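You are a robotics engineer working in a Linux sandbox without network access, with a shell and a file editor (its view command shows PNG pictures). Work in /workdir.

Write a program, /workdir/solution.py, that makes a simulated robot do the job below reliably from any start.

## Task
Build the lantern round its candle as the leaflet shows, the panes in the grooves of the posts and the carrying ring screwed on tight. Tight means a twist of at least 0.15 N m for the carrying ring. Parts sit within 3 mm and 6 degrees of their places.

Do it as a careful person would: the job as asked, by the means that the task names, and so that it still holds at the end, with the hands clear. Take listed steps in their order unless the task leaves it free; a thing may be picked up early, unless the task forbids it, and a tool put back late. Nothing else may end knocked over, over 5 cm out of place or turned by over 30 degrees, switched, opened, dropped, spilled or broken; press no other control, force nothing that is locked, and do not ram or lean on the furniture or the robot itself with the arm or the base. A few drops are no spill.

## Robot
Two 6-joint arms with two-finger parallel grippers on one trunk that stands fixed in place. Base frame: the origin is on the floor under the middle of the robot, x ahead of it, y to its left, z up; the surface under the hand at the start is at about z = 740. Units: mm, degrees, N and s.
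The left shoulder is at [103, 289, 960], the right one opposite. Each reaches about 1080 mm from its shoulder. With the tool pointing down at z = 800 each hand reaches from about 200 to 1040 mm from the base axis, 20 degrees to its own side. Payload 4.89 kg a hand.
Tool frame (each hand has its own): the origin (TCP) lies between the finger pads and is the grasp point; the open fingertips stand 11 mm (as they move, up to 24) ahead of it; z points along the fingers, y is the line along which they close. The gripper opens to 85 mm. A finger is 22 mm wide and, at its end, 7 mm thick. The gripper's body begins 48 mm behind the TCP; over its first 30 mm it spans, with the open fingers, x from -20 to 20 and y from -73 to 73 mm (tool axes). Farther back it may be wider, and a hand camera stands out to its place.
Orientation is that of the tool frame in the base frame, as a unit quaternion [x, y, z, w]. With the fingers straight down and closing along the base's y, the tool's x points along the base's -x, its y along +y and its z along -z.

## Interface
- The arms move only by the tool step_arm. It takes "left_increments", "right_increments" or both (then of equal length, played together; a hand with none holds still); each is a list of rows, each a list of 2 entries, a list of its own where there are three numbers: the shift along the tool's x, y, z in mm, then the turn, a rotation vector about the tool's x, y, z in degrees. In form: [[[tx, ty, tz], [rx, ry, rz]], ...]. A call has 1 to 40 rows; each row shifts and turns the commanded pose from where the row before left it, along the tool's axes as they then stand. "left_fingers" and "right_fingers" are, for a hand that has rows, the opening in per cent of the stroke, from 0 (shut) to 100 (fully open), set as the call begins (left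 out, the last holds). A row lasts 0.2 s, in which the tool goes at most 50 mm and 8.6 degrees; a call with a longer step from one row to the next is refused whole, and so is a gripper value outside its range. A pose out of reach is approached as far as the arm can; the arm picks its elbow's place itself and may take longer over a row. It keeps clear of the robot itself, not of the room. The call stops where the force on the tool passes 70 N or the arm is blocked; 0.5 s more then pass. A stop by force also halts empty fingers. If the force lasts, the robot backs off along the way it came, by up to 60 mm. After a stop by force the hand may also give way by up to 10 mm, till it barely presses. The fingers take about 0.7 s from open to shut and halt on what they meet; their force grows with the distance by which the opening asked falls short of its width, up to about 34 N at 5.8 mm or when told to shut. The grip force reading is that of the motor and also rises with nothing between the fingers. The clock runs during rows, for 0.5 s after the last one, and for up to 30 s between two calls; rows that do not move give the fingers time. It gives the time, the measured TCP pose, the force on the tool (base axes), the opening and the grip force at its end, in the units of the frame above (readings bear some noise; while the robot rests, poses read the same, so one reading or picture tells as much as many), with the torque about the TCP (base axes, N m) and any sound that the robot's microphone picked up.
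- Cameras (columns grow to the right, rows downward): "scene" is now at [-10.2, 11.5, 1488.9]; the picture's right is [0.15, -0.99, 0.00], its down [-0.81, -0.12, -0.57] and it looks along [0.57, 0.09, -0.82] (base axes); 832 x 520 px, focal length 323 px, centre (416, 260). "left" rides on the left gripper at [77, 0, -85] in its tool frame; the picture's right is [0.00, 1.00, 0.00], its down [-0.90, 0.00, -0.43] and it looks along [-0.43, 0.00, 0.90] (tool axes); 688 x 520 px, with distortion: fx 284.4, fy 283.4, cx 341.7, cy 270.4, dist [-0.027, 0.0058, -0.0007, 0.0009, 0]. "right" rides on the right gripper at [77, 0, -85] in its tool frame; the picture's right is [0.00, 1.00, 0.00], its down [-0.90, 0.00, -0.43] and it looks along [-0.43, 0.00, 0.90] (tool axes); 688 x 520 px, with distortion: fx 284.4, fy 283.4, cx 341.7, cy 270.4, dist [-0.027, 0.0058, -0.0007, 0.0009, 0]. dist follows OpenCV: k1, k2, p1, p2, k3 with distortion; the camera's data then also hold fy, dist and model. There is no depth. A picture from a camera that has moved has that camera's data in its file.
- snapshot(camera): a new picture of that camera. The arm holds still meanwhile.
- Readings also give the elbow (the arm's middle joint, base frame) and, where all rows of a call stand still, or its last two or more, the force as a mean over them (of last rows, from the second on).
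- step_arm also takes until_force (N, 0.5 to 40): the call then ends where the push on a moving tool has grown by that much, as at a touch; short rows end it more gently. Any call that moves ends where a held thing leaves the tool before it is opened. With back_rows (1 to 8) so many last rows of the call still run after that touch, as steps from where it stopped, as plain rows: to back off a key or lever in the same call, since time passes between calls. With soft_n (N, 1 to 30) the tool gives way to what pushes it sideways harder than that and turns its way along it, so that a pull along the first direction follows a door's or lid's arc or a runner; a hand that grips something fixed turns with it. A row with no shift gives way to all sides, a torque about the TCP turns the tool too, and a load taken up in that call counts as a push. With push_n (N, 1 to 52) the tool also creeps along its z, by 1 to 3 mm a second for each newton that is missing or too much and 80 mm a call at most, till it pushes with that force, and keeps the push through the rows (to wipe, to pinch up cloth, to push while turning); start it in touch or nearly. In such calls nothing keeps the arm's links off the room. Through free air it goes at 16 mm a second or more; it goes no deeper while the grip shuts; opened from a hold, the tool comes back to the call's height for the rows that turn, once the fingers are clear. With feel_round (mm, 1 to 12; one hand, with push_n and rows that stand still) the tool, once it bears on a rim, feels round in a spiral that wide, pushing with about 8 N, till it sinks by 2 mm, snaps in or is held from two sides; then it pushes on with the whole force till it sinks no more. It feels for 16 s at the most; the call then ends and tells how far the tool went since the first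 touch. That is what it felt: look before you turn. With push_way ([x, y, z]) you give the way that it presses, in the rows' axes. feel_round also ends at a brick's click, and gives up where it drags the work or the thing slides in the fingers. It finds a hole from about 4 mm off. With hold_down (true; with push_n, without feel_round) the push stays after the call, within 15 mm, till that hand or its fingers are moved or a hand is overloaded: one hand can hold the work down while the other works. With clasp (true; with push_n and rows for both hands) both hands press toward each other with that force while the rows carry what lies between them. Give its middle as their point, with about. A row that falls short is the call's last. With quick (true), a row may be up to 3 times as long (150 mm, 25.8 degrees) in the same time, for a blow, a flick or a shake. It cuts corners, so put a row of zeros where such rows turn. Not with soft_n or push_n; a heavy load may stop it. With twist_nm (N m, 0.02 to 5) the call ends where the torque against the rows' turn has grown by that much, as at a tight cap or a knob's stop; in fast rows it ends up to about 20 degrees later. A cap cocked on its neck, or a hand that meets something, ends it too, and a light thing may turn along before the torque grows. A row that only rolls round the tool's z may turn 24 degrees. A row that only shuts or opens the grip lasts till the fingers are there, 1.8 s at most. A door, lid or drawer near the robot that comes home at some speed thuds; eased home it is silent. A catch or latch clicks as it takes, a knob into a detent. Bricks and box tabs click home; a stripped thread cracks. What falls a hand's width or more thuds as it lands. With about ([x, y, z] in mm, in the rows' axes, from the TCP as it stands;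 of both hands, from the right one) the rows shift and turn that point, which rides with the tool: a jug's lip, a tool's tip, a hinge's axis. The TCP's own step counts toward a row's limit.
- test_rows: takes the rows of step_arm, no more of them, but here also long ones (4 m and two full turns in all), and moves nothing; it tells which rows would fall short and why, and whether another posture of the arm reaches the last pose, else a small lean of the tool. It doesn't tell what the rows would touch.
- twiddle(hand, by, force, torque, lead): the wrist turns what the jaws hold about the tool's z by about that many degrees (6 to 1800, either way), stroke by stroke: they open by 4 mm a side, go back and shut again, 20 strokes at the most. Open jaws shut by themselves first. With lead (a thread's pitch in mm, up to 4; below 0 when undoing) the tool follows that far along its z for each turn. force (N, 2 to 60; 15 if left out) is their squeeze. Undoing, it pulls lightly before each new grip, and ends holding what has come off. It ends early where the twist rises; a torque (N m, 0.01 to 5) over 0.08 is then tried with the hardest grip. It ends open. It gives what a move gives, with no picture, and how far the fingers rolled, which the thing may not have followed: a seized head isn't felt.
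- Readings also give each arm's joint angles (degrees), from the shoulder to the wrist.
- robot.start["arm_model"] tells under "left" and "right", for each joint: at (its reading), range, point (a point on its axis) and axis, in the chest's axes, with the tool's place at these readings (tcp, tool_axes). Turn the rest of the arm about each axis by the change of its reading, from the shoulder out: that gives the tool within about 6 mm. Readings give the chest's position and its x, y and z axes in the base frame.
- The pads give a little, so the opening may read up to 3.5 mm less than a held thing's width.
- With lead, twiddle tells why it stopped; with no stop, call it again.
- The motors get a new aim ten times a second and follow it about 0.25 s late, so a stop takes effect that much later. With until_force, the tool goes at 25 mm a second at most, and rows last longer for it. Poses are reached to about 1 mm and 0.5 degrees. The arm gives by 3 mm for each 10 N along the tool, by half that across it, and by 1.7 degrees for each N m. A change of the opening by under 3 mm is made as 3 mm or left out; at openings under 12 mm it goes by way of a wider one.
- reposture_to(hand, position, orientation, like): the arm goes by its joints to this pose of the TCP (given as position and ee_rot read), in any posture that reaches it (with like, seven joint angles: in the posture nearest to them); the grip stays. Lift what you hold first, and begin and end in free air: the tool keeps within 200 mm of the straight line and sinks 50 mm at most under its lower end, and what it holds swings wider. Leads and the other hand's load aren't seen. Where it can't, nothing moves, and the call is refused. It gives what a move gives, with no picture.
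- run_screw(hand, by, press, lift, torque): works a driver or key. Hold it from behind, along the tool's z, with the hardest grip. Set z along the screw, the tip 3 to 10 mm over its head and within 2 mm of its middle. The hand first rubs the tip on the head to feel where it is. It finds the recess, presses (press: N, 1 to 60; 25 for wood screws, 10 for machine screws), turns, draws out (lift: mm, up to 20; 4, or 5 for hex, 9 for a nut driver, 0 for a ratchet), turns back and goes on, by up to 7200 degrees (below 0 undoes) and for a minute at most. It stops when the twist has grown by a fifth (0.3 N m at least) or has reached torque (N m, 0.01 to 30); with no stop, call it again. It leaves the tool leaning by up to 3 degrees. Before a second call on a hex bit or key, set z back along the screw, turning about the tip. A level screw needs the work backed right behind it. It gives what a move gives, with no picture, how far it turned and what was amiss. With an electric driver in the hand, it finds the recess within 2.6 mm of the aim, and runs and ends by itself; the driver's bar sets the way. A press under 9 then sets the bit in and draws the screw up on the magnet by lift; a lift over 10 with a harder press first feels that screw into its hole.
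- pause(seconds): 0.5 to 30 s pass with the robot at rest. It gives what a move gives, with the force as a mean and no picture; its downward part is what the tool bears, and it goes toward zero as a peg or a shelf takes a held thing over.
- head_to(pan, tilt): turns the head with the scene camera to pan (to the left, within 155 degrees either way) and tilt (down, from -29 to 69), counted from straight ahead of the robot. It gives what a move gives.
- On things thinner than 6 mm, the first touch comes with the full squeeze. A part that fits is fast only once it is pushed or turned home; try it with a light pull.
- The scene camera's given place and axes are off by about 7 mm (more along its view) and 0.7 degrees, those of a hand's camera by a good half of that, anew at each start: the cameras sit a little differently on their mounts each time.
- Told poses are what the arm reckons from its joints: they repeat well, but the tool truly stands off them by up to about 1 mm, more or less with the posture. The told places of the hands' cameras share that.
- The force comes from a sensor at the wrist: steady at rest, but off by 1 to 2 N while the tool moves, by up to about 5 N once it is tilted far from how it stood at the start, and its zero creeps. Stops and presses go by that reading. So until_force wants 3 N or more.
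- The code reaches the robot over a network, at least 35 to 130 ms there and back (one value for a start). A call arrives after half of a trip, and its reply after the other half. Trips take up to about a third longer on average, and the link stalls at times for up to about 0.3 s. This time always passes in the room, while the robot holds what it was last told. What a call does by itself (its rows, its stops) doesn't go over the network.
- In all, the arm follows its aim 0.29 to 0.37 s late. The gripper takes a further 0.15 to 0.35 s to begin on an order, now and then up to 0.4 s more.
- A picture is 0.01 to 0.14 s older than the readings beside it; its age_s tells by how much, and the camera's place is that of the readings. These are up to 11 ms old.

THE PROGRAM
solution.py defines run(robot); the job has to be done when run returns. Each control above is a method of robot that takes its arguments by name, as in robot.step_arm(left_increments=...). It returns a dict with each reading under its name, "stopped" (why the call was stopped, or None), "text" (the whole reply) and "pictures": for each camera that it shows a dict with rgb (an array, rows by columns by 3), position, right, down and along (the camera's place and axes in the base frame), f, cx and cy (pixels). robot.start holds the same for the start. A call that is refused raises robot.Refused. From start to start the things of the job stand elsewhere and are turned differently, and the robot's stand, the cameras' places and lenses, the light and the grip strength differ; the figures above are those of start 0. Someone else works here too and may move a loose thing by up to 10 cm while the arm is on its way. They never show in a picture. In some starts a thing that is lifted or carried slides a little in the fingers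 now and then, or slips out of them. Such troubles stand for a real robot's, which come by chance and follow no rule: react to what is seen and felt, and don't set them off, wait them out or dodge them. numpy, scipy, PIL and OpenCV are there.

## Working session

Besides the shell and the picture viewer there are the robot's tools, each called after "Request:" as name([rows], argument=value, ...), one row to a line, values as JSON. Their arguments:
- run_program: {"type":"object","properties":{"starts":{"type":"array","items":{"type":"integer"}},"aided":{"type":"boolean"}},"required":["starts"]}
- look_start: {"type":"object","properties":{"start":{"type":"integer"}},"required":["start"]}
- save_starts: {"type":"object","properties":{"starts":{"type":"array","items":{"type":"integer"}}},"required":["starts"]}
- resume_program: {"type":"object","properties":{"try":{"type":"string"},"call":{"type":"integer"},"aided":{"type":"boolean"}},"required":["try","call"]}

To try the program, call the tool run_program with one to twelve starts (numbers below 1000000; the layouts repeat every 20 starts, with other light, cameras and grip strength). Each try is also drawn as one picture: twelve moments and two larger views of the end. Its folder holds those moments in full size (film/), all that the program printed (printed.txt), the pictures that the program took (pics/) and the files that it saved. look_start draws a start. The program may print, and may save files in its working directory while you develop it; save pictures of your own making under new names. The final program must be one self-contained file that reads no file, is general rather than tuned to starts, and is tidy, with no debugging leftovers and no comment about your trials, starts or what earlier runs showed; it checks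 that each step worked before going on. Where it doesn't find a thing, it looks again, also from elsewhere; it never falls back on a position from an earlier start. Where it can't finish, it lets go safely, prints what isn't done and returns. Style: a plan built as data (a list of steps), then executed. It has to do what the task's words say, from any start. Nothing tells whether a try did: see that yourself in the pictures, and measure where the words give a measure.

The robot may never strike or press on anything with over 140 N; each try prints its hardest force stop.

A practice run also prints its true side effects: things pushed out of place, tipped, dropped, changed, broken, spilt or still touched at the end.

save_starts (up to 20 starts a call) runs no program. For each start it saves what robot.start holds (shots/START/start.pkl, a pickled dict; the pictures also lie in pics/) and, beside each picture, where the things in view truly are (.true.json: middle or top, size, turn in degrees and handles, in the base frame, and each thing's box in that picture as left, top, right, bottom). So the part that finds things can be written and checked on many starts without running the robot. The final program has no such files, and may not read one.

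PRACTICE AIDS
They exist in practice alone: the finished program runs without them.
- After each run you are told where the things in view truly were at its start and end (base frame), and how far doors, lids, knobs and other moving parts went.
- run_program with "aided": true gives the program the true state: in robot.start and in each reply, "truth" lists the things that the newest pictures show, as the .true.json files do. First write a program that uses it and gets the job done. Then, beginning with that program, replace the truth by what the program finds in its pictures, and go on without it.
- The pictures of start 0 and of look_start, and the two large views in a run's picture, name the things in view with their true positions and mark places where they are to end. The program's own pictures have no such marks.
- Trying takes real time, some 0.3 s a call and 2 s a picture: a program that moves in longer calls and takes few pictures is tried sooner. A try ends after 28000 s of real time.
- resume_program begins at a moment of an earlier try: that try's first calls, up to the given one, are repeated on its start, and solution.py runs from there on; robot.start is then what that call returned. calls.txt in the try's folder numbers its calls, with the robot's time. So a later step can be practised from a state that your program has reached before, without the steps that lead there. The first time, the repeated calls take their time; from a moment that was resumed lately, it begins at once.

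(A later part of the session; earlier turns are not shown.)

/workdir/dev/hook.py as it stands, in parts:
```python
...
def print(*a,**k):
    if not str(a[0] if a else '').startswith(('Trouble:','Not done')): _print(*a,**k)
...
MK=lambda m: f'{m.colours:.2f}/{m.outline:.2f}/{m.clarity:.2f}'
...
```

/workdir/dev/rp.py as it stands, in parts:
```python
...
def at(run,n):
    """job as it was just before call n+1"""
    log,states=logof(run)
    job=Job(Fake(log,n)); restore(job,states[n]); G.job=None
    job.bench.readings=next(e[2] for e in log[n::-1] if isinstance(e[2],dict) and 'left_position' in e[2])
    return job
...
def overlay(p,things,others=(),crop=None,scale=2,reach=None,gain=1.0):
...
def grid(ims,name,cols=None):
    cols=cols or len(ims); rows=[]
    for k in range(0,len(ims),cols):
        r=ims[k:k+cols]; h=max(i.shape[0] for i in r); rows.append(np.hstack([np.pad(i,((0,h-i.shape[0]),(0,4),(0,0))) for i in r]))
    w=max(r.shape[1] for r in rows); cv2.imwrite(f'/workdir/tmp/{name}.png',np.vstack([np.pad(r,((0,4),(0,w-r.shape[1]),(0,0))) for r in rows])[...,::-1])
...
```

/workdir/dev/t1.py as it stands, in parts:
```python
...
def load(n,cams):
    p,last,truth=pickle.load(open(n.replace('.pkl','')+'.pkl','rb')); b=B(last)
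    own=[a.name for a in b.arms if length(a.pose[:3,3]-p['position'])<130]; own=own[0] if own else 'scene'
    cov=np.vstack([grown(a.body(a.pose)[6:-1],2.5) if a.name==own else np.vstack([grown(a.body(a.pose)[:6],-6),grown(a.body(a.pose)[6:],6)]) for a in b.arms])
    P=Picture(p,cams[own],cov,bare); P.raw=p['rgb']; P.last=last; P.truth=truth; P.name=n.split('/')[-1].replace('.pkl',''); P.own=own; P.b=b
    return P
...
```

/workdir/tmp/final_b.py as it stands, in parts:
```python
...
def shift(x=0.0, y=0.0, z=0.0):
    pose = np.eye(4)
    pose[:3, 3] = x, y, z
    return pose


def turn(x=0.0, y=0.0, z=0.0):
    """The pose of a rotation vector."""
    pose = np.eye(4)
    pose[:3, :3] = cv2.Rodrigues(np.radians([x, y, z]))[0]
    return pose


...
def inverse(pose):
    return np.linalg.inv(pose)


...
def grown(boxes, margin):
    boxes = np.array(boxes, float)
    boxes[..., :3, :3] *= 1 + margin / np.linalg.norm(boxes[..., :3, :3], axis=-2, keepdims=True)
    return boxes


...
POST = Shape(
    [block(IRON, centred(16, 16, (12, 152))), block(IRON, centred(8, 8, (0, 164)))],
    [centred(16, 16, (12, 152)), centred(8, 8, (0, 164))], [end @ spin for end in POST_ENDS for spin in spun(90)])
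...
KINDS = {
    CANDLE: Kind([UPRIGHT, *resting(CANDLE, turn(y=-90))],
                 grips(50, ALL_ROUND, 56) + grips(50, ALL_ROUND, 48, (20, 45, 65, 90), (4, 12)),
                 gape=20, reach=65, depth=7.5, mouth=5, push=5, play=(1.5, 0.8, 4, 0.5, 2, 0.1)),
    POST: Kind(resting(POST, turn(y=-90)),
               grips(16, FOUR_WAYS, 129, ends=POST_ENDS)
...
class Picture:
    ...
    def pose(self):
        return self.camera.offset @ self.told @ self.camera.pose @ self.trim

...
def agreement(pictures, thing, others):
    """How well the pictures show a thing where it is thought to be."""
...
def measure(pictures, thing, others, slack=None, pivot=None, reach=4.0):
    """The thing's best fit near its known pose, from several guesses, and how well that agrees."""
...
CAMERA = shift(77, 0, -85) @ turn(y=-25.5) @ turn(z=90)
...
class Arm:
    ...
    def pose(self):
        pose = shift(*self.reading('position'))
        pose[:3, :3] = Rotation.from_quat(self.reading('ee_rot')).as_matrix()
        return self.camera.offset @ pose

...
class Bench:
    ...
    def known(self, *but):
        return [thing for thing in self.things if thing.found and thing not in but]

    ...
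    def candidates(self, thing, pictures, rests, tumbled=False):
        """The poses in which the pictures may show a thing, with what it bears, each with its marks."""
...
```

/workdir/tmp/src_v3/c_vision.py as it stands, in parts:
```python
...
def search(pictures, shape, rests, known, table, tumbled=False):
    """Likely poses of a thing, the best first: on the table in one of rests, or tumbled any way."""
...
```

View /workdir/tmp/a.png

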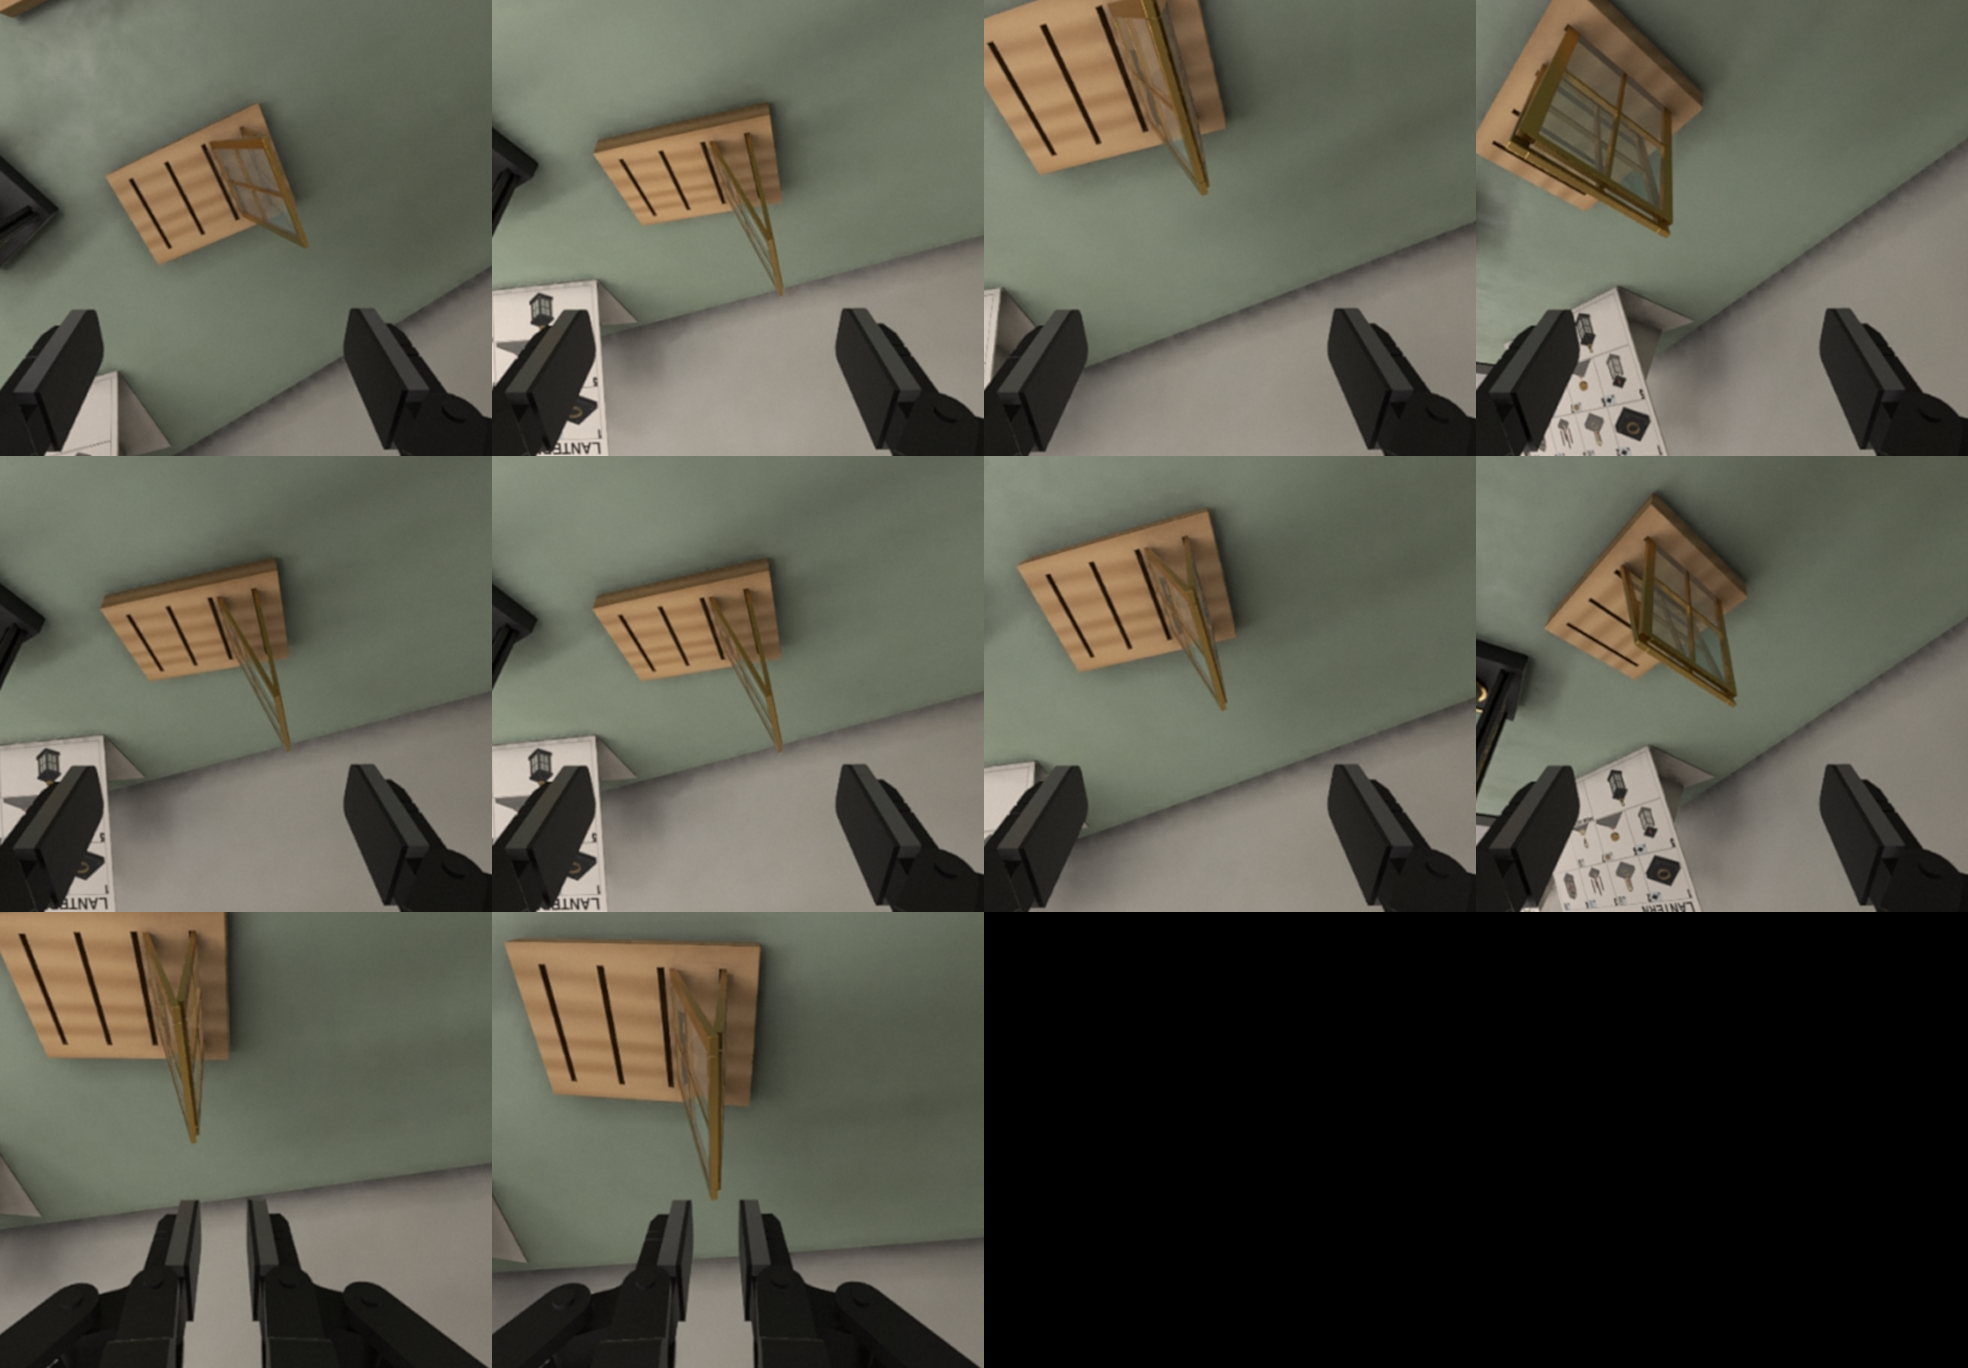

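```bash
cd /workdir; grep -H "slipped out" runs/0[2-5]*/dev.txt | grep '!!' | sed 's/runs.//;s/.dev.txt//' | cut -c1-120; echo; grep -H "in hand seen" runs/0[3-5]*/dev.txt | python3 -c "
import sys,re
for l in sys.stdin:
    v=[float(x) for x in re.search(r'seen \[(.*?)\]',l).group(1).split()]
    if max(map(abs,v[:3]))>5: print(l[5:150].rstrip())
" | head -40
```

```text
025_start6:[302   701] !! follow: Trouble the carrying ring slipped out of the fingers
025_start9:[ 66   162] !! follow: Trouble the post slipped out of the fingers
026_start18:[1256  1846] !! follow: Trouble the carrying ring slipped out of the fingers
027_start16:[260   637] !! follow: Trouble the vent hood slipped out of the fingers
028_start23:[109   254] !! follow: Trouble the post slipped out of the fingers
028_start26:[ 67   168] !! follow: Trouble the post slipped out of the fingers
028_start26:[ 92   271] !! follow: Trouble the post slipped out of the fingers
028_start27:[770  1639] !! follow: Trouble the roof slipped out of the fingers
028_start31:[269   671] !! follow: Trouble the carrying ring slipped out of the fingers
028_start34:[244   542] !! follow: Trouble the roof slipped out of the fingers
028_start34:[322   844] !! follow: Trouble the carrying ring slipped out of the fingers
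028_start34:[392  1153] !! follow: Trouble the carrying ring slipped out of the fingers
031_start49:[319   728] !! follow: Trouble the carrying ring slipped out of the fingers
031_start54:[ 44   116] !! follow: Trouble the candle slipped out of the fingers
032_start22:[329   750] !! follow: Trouble the carrying ring slipped out of the fingers
032_start55:[ 43   116] !! follow: Trouble the candle slipped out of the fingers
032_start56:[248   559] !! follow: Trouble the roof slipped out of the fingers
034_start64:[ 89   226] !! follow: Trouble the post slipped out of the fingers
034_start64:[320   777] !! follow: Trouble the vent hood slipped out of the fingers
034_start64:[366   901] !! follow: Trouble the carrying ring slipped out of the fingers
034_start64:[409  1031] !! follow: Trouble the carrying ring slipped out of the fingers
034_start65:[318   786] !! follow: Trouble the roof slipped out of the fingers
034_start65:[385   981] !! follow: Trouble the carrying ring slipped out of the fingers
034_start65:[407  1046] !! follow: Trouble the carrying ring slipped out of the fingers
034_start69:[422  1084] !! follow: Trouble the carrying ring slipped out of the fingers
034_start69:[464  1208] !! follow: Trouble the carrying ring slipped out of the fingers
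035_start64:[316   767] !! follow: Trouble the vent hood slipped out of the fingers
038_start109:[175   406] !! follow: Trouble the pane slipped out of the fingers
038_start109:[324   808] !! follow: Trouble the carrying ring slipped out of the fingers
043_start72:[134   336] !! follow: Trouble the post slipped out of the fingers
043_start72:[222   568] !! follow: Trouble the pane slipped out of the fingers
043_start76:[ 90   241] !! follow: Trouble the post slipped out of the fingers
043_start76:[163   433] !! follow: Trouble the post slipped out of the fingers
043_start77:[180   420] !! follow: Trouble the pane slipped out of the fingers
043_start78:[377  1004] !! follow: Trouble the carrying ring slipped out of the fingers
048_start116:[274   626] !! follow: Trouble the vent hood slipped out of the fingers
050_start130:[316   742] !! follow: Trouble the carrying ring slipped out of the fingers
050_start130:[338   807] !! follow: Trouble the carrying ring slipped out of the fingers
050_start134:[334   829] !! follow: Trouble the carrying ring slipped out of the fingers
050_start134:[356   885] !! follow: Trouble the carrying ring slipped out of the fingers
050_start134:[403  1009] !! follow: Trouble the carrying ring slipped out of the fingers
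050_start134:[428  1082] !! follow: Trouble the carrying ring slipped out of the fingers

031_start42/dev.txt:[112   272] in hand seen [ 1.7 -0.4 15.8 -0.3  0.5 -0. ] used [ 0.8 -0.2 15.8] ag 0.96/0.90/0.77 true [538.0, 78.0, 872.0] ti
031_start44/dev.txt:[292   677] in hand seen [ 1.1 -0.  -5.5  0.2  0.2  0. ] used [ 1.4 -0.  -5. ] ag 0.99/0.84/0.65 true [478.0, -168.0, 814.0]
031_start47/dev.txt:[300   724] in hand seen [ 2.3 -0.7 -5.4  0.3  0.4  0.1] used [ 2.7 -0.6 -4.8] ag 0.98/0.86/0.68 true [483.0, -179.0, 815.0]
031_start49/dev.txt:[ 46   115] in hand seen [ 0.  -1.1 20.7  0.4 -0.  -0. ] used [-0.  -0.3 20.7] ag 0.89/0.96/0.78 true [490.0, -1.0, 835.0] ti
031_start54/dev.txt:[229   526] in hand seen [ 1.3  1.2  6.6 -0.3 -0.7 -0.1] used [0.7 0.6 6.6] ag 0.85/0.96/0.75 true [461.0, 52.0, 1023.0] tilt
032_start21/dev.txt:[299   662] in hand seen [ 2.2 -0.2 -5.1 -0.   0.6  0. ] used [ 2.6 -0.2 -4.5] ag 0.98/0.85/0.67 true [439.0, -295.0, 814.0]
032_start22/dev.txt:[222   482] in hand seen [-0.6  0.1 16.1  0.1  0.2  0. ] used [-0.1  0.1 16.1] ag 0.75/0.88/0.68 true [490.0, 80.0, 1012.0] t
032_start22/dev.txt:[354   838] in hand seen [ 3.9  0.5 -5.7  0.   2.7 -0.3] used [ 3.3  0.5 -5.5] ag 0.98/0.84/0.77 true [398.0, -191.0, 798.0]
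032_start53/dev.txt:[284   663] in hand seen [ 2.6  1.3 -5.5 -0.   0.4 -0. ] used [ 2.9  1.  -4.9] ag 0.99/0.88/0.69 true [478.0, -128.0, 815.0]
032_start55/dev.txt:[164   368] in hand seen [ 1.1  0.4 15.7 -0.1  1.6 -0. ] used [ 0.3  0.1 15.7] ag 0.89/0.68/0.50 true [441.0, 179.0, 869.0] t
032_start55/dev.txt:[173   383] in hand seen [ 1.1  0.  19.3 -0.   1.3 -0. ] used [ 0.4 -0.  19.3] ag 0.91/0.66/0.51 true [441.0, 179.0, 884.0] t
032_start55/dev.txt:[182   397] in hand seen [ 0.8  0.2 19.7 -0.1  1.1 -0. ] used [ 0.2 -0.  19.7] ag 0.92/0.68/0.53 true [441.0, 180.0, 888.0] t
032_start56/dev.txt:[319   754] in hand seen [ 2.2  0.  -5.4 -0.1  0.5  0. ] used [ 2.6  0.  -4.8] ag 0.98/0.91/0.73 true [494.0, -161.0, 815.0]
032_start58/dev.txt:[333   762] in hand seen [ 9.3 -0.7 16.8  0.1  6.5  0.1] used [ 9.  -0.7 16.8] ag 0.85/0.87/0.58 true [596.0, -52.0, 1032.0]
034_start61/dev.txt:[231   589] in hand seen [ 1.4  2.2 28.1 -0.4  0.3 -0. ] used [ 1.   1.5 28.1] ag 0.92/0.92/0.78 true [540.0, -29.0, 1000.0]
034_start64/dev.txt:[114   295] in hand seen [  0.1  -0.9 -13.2   0.4  -2.1   0. ] used [  0.   -0.2 -13.2] ag 0.98/0.84/0.70 true [487.0, -32.0,
034_start65/dev.txt:[128   308] in hand seen [-5.5  1.9 35.2 -1.2 -6.   0. ] used [-5.   1.8 35.3] ag 0.95/0.96/0.87 true [538.0, 80.0, 851.0] ti
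034_start65/dev.txt:[136   321] in hand seen [-6.2 -0.1 37.8 -0.3 -6.2  0. ] used [-5.4  0.1 37.7] ag 0.94/0.96/0.86 true [540.0, 79.0, 884.0] ti
034_start65/dev.txt:[183   429] in hand seen [ 0.4 -0.9 15.3  0.1 -0.1  0.3] used [ 0.  -0.2 15.3] ag 0.84/0.99/0.88 true [490.0, -80.0, 1012.0]
034_start65/dev.txt:[192   455] in hand seen [ 0.4 -1.3 21.4  0.2 -0.   0.3] used [ 0.1 -0.5 21.4] ag 0.84/0.99/0.90 true [490.0, -81.0, 1021.0]
034_start65/dev.txt:[430  1106] in hand seen [ 3.9  0.2 -6.7  0.3 -0.2  0. ] used [ 4.2  0.1 -6.1] ag 0.92/0.76/0.67 true [409.0, -246.0, 817.0]
034_start66/dev.txt:[119   339] in hand seen [-41.2   2.7  35.6  -0.3   1.1  -0. ] used [-41.3   2.7  35.5] ag 0.99/0.71/0.64 true [571.0, -103.0
034_start68/dev.txt:[349   906] in hand seen [ 3.2  0.9 -5.2 -0.1  1.8  0. ] used [ 2.4  0.5 -5.1] ag 0.97/0.81/0.71 true [528.0, -165.0, 798.0]
034_start69/dev.txt:[264   655] in hand seen [ 1.3  2.6 23.8 -0.9 -0.   0.4] used [ 1.   1.9 23.8] ag 0.85/0.96/0.77 true [412.0, 2.0, 1005.0] ti
034_start69/dev.txt:[445  1168] in hand seen [ 1.9  0.7 -5.6  0.2  1.8  0.1] used [ 2.3  0.6 -5. ] ag 0.97/0.85/0.70 true [442.0, -359.0, 815.0]
035_start64/dev.txt:[339   827] in hand seen [ 1.6  0.6  5.5 -0.3  2.8  0. ] used [1.5 0.5 4.9] ag 0.98/0.96/0.82 true [398.0, -180.0, 1125.0] ti
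035_start64/dev.txt:[384   946] in hand seen [ 2.   0.8 -5.3  0.   0.4 -0.1] used [ 2.4  0.6 -4.7] ag 0.99/0.87/0.70 true [408.0, -113.0, 815.0]
038_start100/dev.txt:[226   493] in hand seen [-1.3 -1.2 17.9  0.1  0.4 -0.1] used [-0.7 -0.6 17.9] ag 0.73/0.95/0.74 true [490.0, 178.0, 1011.0]
038_start106/dev.txt:[176   381] in hand seen [ 0.5 -0.4 11.4  0.1  0.1  0.4] used [ 0.1 -0.1 11.4] ag 0.88/0.99/0.89 true [570.0, -51.0, 1016.0]
038_start109/dev.txt:[ 70   167] in hand seen [ 1.4  0.7 26.8 -0.   0.1  0. ] used [ 0.6  0.3 26.8] ag 0.96/0.89/0.80 true [539.0, -80.0, 861.0]
038_start109/dev.txt:[196   467] in hand seen [-25.8   0.3  -7.5  -0.4 -13.2   0.2] used [-25.8   0.3  -7.4] ag 0.92/0.67/0.58 true [479.0, 9.0,
038_start109/dev.txt:[235   578] in hand seen [ 0.8 -1.   6.2  0.1 -0.2  0.1] used [ 0.3 -0.4  6.2] ag 0.84/0.97/0.79 true [410.0, 1.0, 1023.0] t
043_start75/dev.txt:[319   795] in hand seen [ 2.3  0.  -5.1  0.   0.2  0. ] used [ 2.8  0.  -4.5] ag 0.97/0.87/0.70 true [417.0, -90.0, 814.0] t
043_start79/dev.txt:[332   903] in hand seen [ 2.2 -0.1 -5.1  0.   0.6  0.1] used [ 1.4 -0.1 -5. ] ag 0.97/0.85/0.78 true [509.0, -127.0, 799.0]
043_start80/dev.txt:[378  1126] in hand seen [ 3.5  1.  -6.4 -0.4  0.4 -0.1] used [ 2.8  0.8 -6.5] ag 0.96/0.91/0.76 true [451.0, -127.0, 799.0]
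043_start80/dev.txt:[401  1184] in hand seen [ 5.2 -0.2 -2.6 -0.  -0.2 -0. ] used [ 5.4 -0.  -2.3] ag 0.94/0.90/0.78 true [403.0, -106.0, 816.0]
043_start82/dev.txt:[399  1070] in hand seen [ 4.   0.7 -5.7 -0.2  0.2 -0.1] used [ 4.2  0.5 -5.1] ag 0.95/0.94/0.82 true [438.0, -232.0, 817.0]
043_start83/dev.txt:[319   828] in hand seen [ 1.7 -0.7 -5.2  0.  -2.2  0. ] used [ 2.1 -0.4 -4.4] ag 0.99/0.87/0.70 true [570.0, -276.0, 797.0]
048_start118/dev.txt:[323   819] in hand seen [ 4.1 -0.6 -5.5  0.1  1.9 -0.4] used [ 3.4 -0.5 -5.4] ag 0.97/0.88/0.80 true [553.0, -450.0, 796.0]
048_start119/dev.txt:[310   768] in hand seen [ 3.2 -0.3 -5.1  0.1  0.9 -0.3] used [ 2.5 -0.2 -5. ] ag 0.95/0.83/0.74 true [406.0, -137.0, 797.0]
```

```bash
cd /workdir; cat > tmp/q.py <<'E'
import pickle,re,glob,numpy as np
for f in sorted(glob.glob('runs/0[2-5]*/dev.txt')):
    L=[l for l in open(f) if 'slipped out' in l and '!!' in l and re.search('post|pane|roof|candle',l)]
    if not L: continue
    try: log,_=pickle.load(open(f.replace('dev.txt','log.pkl'),'rb'))
    except Exception as e: print(f,e); continue
    for l in L:
        n=int(l[1:l.index(' ',3)]) if l[1]!=' ' else int(l[1:].split()[0])
        e=log[n]
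        if len(e)<4: print(f,n,'old'); continue
        side='left' if 'left_increments' in e[3] else 'right'
        k=n
        while not (len(log[k])>3 and log[k][3].get(side+'_fingers')==0): k-=1
        d=np.subtract(e[2][side+'_position'],log[k][2][side+'_position'])
        print(f[5:18],l.split('Trouble')[1].split()[1],'calls after grip',n-k,'dt %.1f'%(e[2]['time_s']-log[k][2]['time_s']),d.round(),(e[2]['stopped'] or '')[:60],e[2].get('sounds') or e[2].get('sound'))
E
python3 tmp/q.py
```

```text
runs/025_start9/dev.txt 66 old
028_start23/d post calls after grip 2 dt 5.4 [ 167. -195.   48.] stopped in row 13 (left hand): the held thing left the tool; None
028_start26/d post calls after grip 2 dt 7.2 [ 150. -169.   50.] stopped in row 19 (left hand): the held thing left the tool; None
028_start26/d post calls after grip 2 dt 8.5 [  4. 488. 275.] stopped in row 27 (left hand): the held thing left the tool; None
028_start27/d roof calls after grip 1 dt 2.1 [-0.  0. 46.] stopped in row 8 (right hand): the held thing left the tool; None
028_start34/d roof calls after grip 1 dt 1.9 [ 1.  0. 36.] stopped in row 7 (right hand): the held thing left the tool; None
031_start54/d candle calls after grip 2 dt 4.8 [-25.  92.  73.] stopped in row 6 (right hand): the held thing left the tool; None
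032_start55/d candle calls after grip 1 dt 2.7 [ 0. -0. 70.] stopped in row 11 (right hand): the held thing left the tool None
032_start56/d roof calls after grip 2 dt 5.8 [  0.  -0. 220.] stopped in row 8 (right hand): the held thing left the tool; None
034_start64/d post calls after grip 2 dt 4.9 [ 13. -67.  70.] stopped in row 5 (left hand): the held thing left the tool;  None
034_start65/d roof calls after grip 2 dt 6.7 [ -6.  46. 241.] stopped in row 13 (right hand): the held thing left the tool None
038_start109/ pane calls after grip 2 dt 4.8 [ 18. -58. 113.] stopped in row 5 (left hand): the held thing left the tool;  None
043_start72/d post calls after grip 1 dt 2.9 [-1.  0. 73.] stopped in row 12 (left hand): the held thing left the tool; None
043_start72/d pane calls after grip 2 dt 7.8 [-213. -205.  115.] stopped in row 18 (left hand): the held thing left the tool; None
043_start76/d post calls after grip 1 dt 3.1 [-1. -0. 75.] stopped in row 12 (left hand): the held thing left the tool; None
043_start76/d post calls after grip 2 dt 6.5 [ 185. -208.   50.] stopped in row 14 (left hand): the held thing left the tool; None
043_start77/d pane calls after grip 1 dt 2.3 [-2. -2. 56.] stopped in row 9 (left hand): the held thing left the tool;  None
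```

```bash
cd /workdir; cat > dev/off.py <<'E'
"""Offline: pictures of a run without a log, on the state of a logged run of the same start."""
exec(open('/workdir/dev/rp.py').read())
import json
def filepic(job,run,name,opening=85):
    d=json.load(open(f'/workdir/runs/{run}/pics/{name}.json')); d['rgb']=cv2.imread(f'/workdir/runs/{run}/pics/{name}.png')[...,::-1]
    b=job.bench; arm=b.arms[name.endswith('right')]
    told=shift(*d['position']); told[:3,:3]=np.array([d['right'],d['down'],d['along']]).T
    tool=arm.camera.offset@told@inverse(CAMERA)
    body=arm.body(tool,opening)
    return Picture(d,arm.camera,grown(body[6:-1],2.5),b.bare_table)
E
grep -n "==\|take" runs/050_start130/dev.txt | sed -n '12,20p'; grep -n "==\|take" runs/050_start134/dev.txt | sed -n '9,14p'
cat > tmp/q.py <<'E'
exec(open('/workdir/dev/off.py').read())
job=at('050_start133',130); b=job.bench
post=[t for t in b.things if t.shape is POST and t not in job.placed.values()][0]
post.found=False; post.support=None; b.arms[0].load=None
R='049_start133'
near=[filepic(job,R,n) for n in ('167_left','169_left','172_left')]
close=[filepic(job,R,n) for n in ('175_left','177_left')]
t0=time.time()
for floor,tum in ((0,False),(26,False),(0,True)):
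  for t,m in sorted(b.candidates(post,near,shift(z=floor)@KINDS[POST].rests,tum),key=lambda e:-e[1].merit)[:3]:
    print(floor,tum,MK(m),t.middle,t.pose[2,:3].round(2),time.time()-t0)
    if m.worst>.28:
      for spin in (0,22,45,67):
        p,mk=measure(close+near,replace(t,pose=t.pose@turn(z=spin)),b.known(post))
        print('     ',spin,MK(mk),'%.3f'%mk.merit,replace(t,pose=p).middle,(100*p[2,:3]).round())
E
python3 tmp/q.py
```

```text
65:[148   335] take left pane cost 0 tool tilt 0
74:[168   381] == slide the far pane down its grooves
75:[168   381] take left pane cost 0 tool tilt 0
84:[189   428] == slide the near pane down its grooves
85:[191   437] take left pane cost 0 tool tilt 0
95:[211   488] == slide the left pane down its grooves
96:[211   488] take left pane cost 0 tool tilt 0
105:[232   534] == set the roof on the posts
106:[234   544] take right roof cost 0 tool tilt 0
45:[124   289] == stand the near left post in its socket
46:[124   289] take left post cost 0 tool tilt 0
55:[145   330] == slide the right pane down its grooves
56:[147   341] take left pane cost 0 tool tilt 0
65:[168   391] == slide the far pane down its grooves
66:[168   391] take left pane cost 0 tool tilt 0
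0 False 0.86/0.43/0.32 [496.3 157.8 748.6] [1. 0. 0.] 1.7808761596679688
      0 0.87/0.48/0.36 0.316 [496.5 158.2 748.6] [100.   0.   0.]
      22 0.82/0.49/0.36 0.299 [498.3 159.1 748.6] [ 93. -37.   0.]
      45 0.75/0.39/0.28 0.208 [498.5 157.9 748.6] [ 71. -71.   0.]
      67 0.87/0.49/0.33 0.284 [485.8 159.6 748.6] [ 39. -92.   0.]
0 False 0.91/0.34/0.19 [497.6 138.6 748.6] [ 1. -0. -0.] 17.711331129074097
      0 0.89/0.55/0.30 0.264 [490.7 134.9 748.6] [100.  -0.  -0.]
      22 0.97/0.48/0.25 0.242 [495.9 146.1 748.6] [ 93. -37.  -0.]
      45 0.91/0.42/0.29 0.260 [492.  139.8 748.6] [ 71. -71.  -0.]
      67 0.91/0.59/0.30 0.272 [490.8 143.2 748.6] [ 39. -92.  -0.]
0 False 0.63/0.30/0.21 [492.7 192.6 748.6] [1. 0. 0.] 33.25995707511902
      0 0.67/0.31/0.23 0.152 [495.4 185.  748.6] [100.  -0.   0.]
      22 0.64/0.34/0.22 0.138 [486.7 191.  748.6] [ 93. -37.   0.]
      45 0.69/0.36/0.25 0.172 [491.7 175.5 748.6] [ 71. -71.   0.]
      67 0.67/0.39/0.29 0.197 [496.4 178.2 748.6] [ 39. -92.   0.]
26 False 0.97/0.58/0.38 [483.2 154.6 774.6] [1. 0. 0.] 52.966963052749634
      0 0.98/0.60/0.37 0.362 [483.2 154.6 774.6] [100.   0.   0.]
      22 0.96/0.47/0.30 0.292 [484.2 155.3 774.6] [ 93. -37.   0.]
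      45 0.98/0.56/0.34 0.333 [484.  154.3 774.6] [ 71. -71.   0.]
      67 0.99/0.48/0.29 0.281 [485.9 154.5 774.6] [ 39. -92.   0.]
0 True 0.97/0.51/0.36 [477.4 153.8 785.2] [0.7 0.7 0.1] 81.26116895675659
      0 0.98/0.50/0.32 0.310 [477.8 154.  785.6] [70. 70. 15.]
      22 0.97/0.53/0.35 0.337 [476.2 155.3 787.4] [75. 64. 17.]
      45 0.99/0.54/0.36 0.352 [477.6 154.8 785.4] [ 98. -11.  14.]
      67 0.99/0.54/0.36 0.352 [477.6 154.6 785.6] [ 98. -15.  14.]
0 True 0.94/0.52/0.33 [479.4 159.5 781.7] [ 0.7 -0.6 -0.3] 102.34026145935059
      0 0.97/0.52/0.32 0.315 [478.3 155.4 784.6] [ 70. -69. -18.]
      22 0.98/0.54/0.36 0.353 [477.3 154.9 786.1] [ 15. -98. -16.]
      45 0.98/0.55/0.36 0.355 [477.1 155.1 786.2] [ 11. -98. -16.]
      67 0.97/0.53/0.34 0.335 [476.5 155.8 786.7] [-65. -73. -19.]
0 True 0.83/0.41/0.29 [484.3 184.5 772.5] [0.7 0.6 0.3] 127.5400230884552
      0 0.83/0.44/0.26 0.219 [481.3 179.4 777.7] [69. 65. 32.]
      22 0.86/0.46/0.28 0.239 [480.9 176.2 778.9] [71. 64. 29.]
      45 0.94/0.46/0.29 0.269 [477.7 175.3 783.5] [ 94. -15.  30.]
      67 0.87/0.42/0.28 0.242 [478.3 182.8 781. ] [ 90. -24.  36.]
```

```bash
cd /workdir; cat > tmp/q.py <<'E'
exec(open('/workdir/dev/off.py').read())
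job=at('050_start133',130); b=job.bench
post=[t for t in b.things if t.shape is POST and t not in job.placed.values()][0]
post.found=False; post.support=None; b.arms[0].load=None
R='049_start133'
near=[filepic(job,R,n) for n in ('167_left','169_left','172_left')]
close=[filepic(job,R,n) for n in ('175_left','177_left')]+[filepic(job,R,'182_left',30)]
t,m=max(b.candidates(post,near,shift(z=26)@KINDS[POST].rests),key=lambda e:e[1].merit)
for p in near+close: print(MK(agreement([p],t,b.known(post))),MK(agreement([p],b.base,b.known(post))))
grid([overlay(p,[t,b.base],b.known(post)+[t],scale=3,gain=2.2) for p in near+close],'a',3)
E
python3 tmp/q.py
```

```text
0.98/0.46/0.30 0.94/0.89/0.70
0.96/0.45/0.31 0.96/0.91/0.70
0.98/0.55/0.40 0.94/0.91/0.69
0.99/0.43/0.27 0.96/0.90/0.70
0.99/0.39/0.22 0.95/0.93/0.70
0.98/0.44/0.30 0.96/0.90/0.76
```

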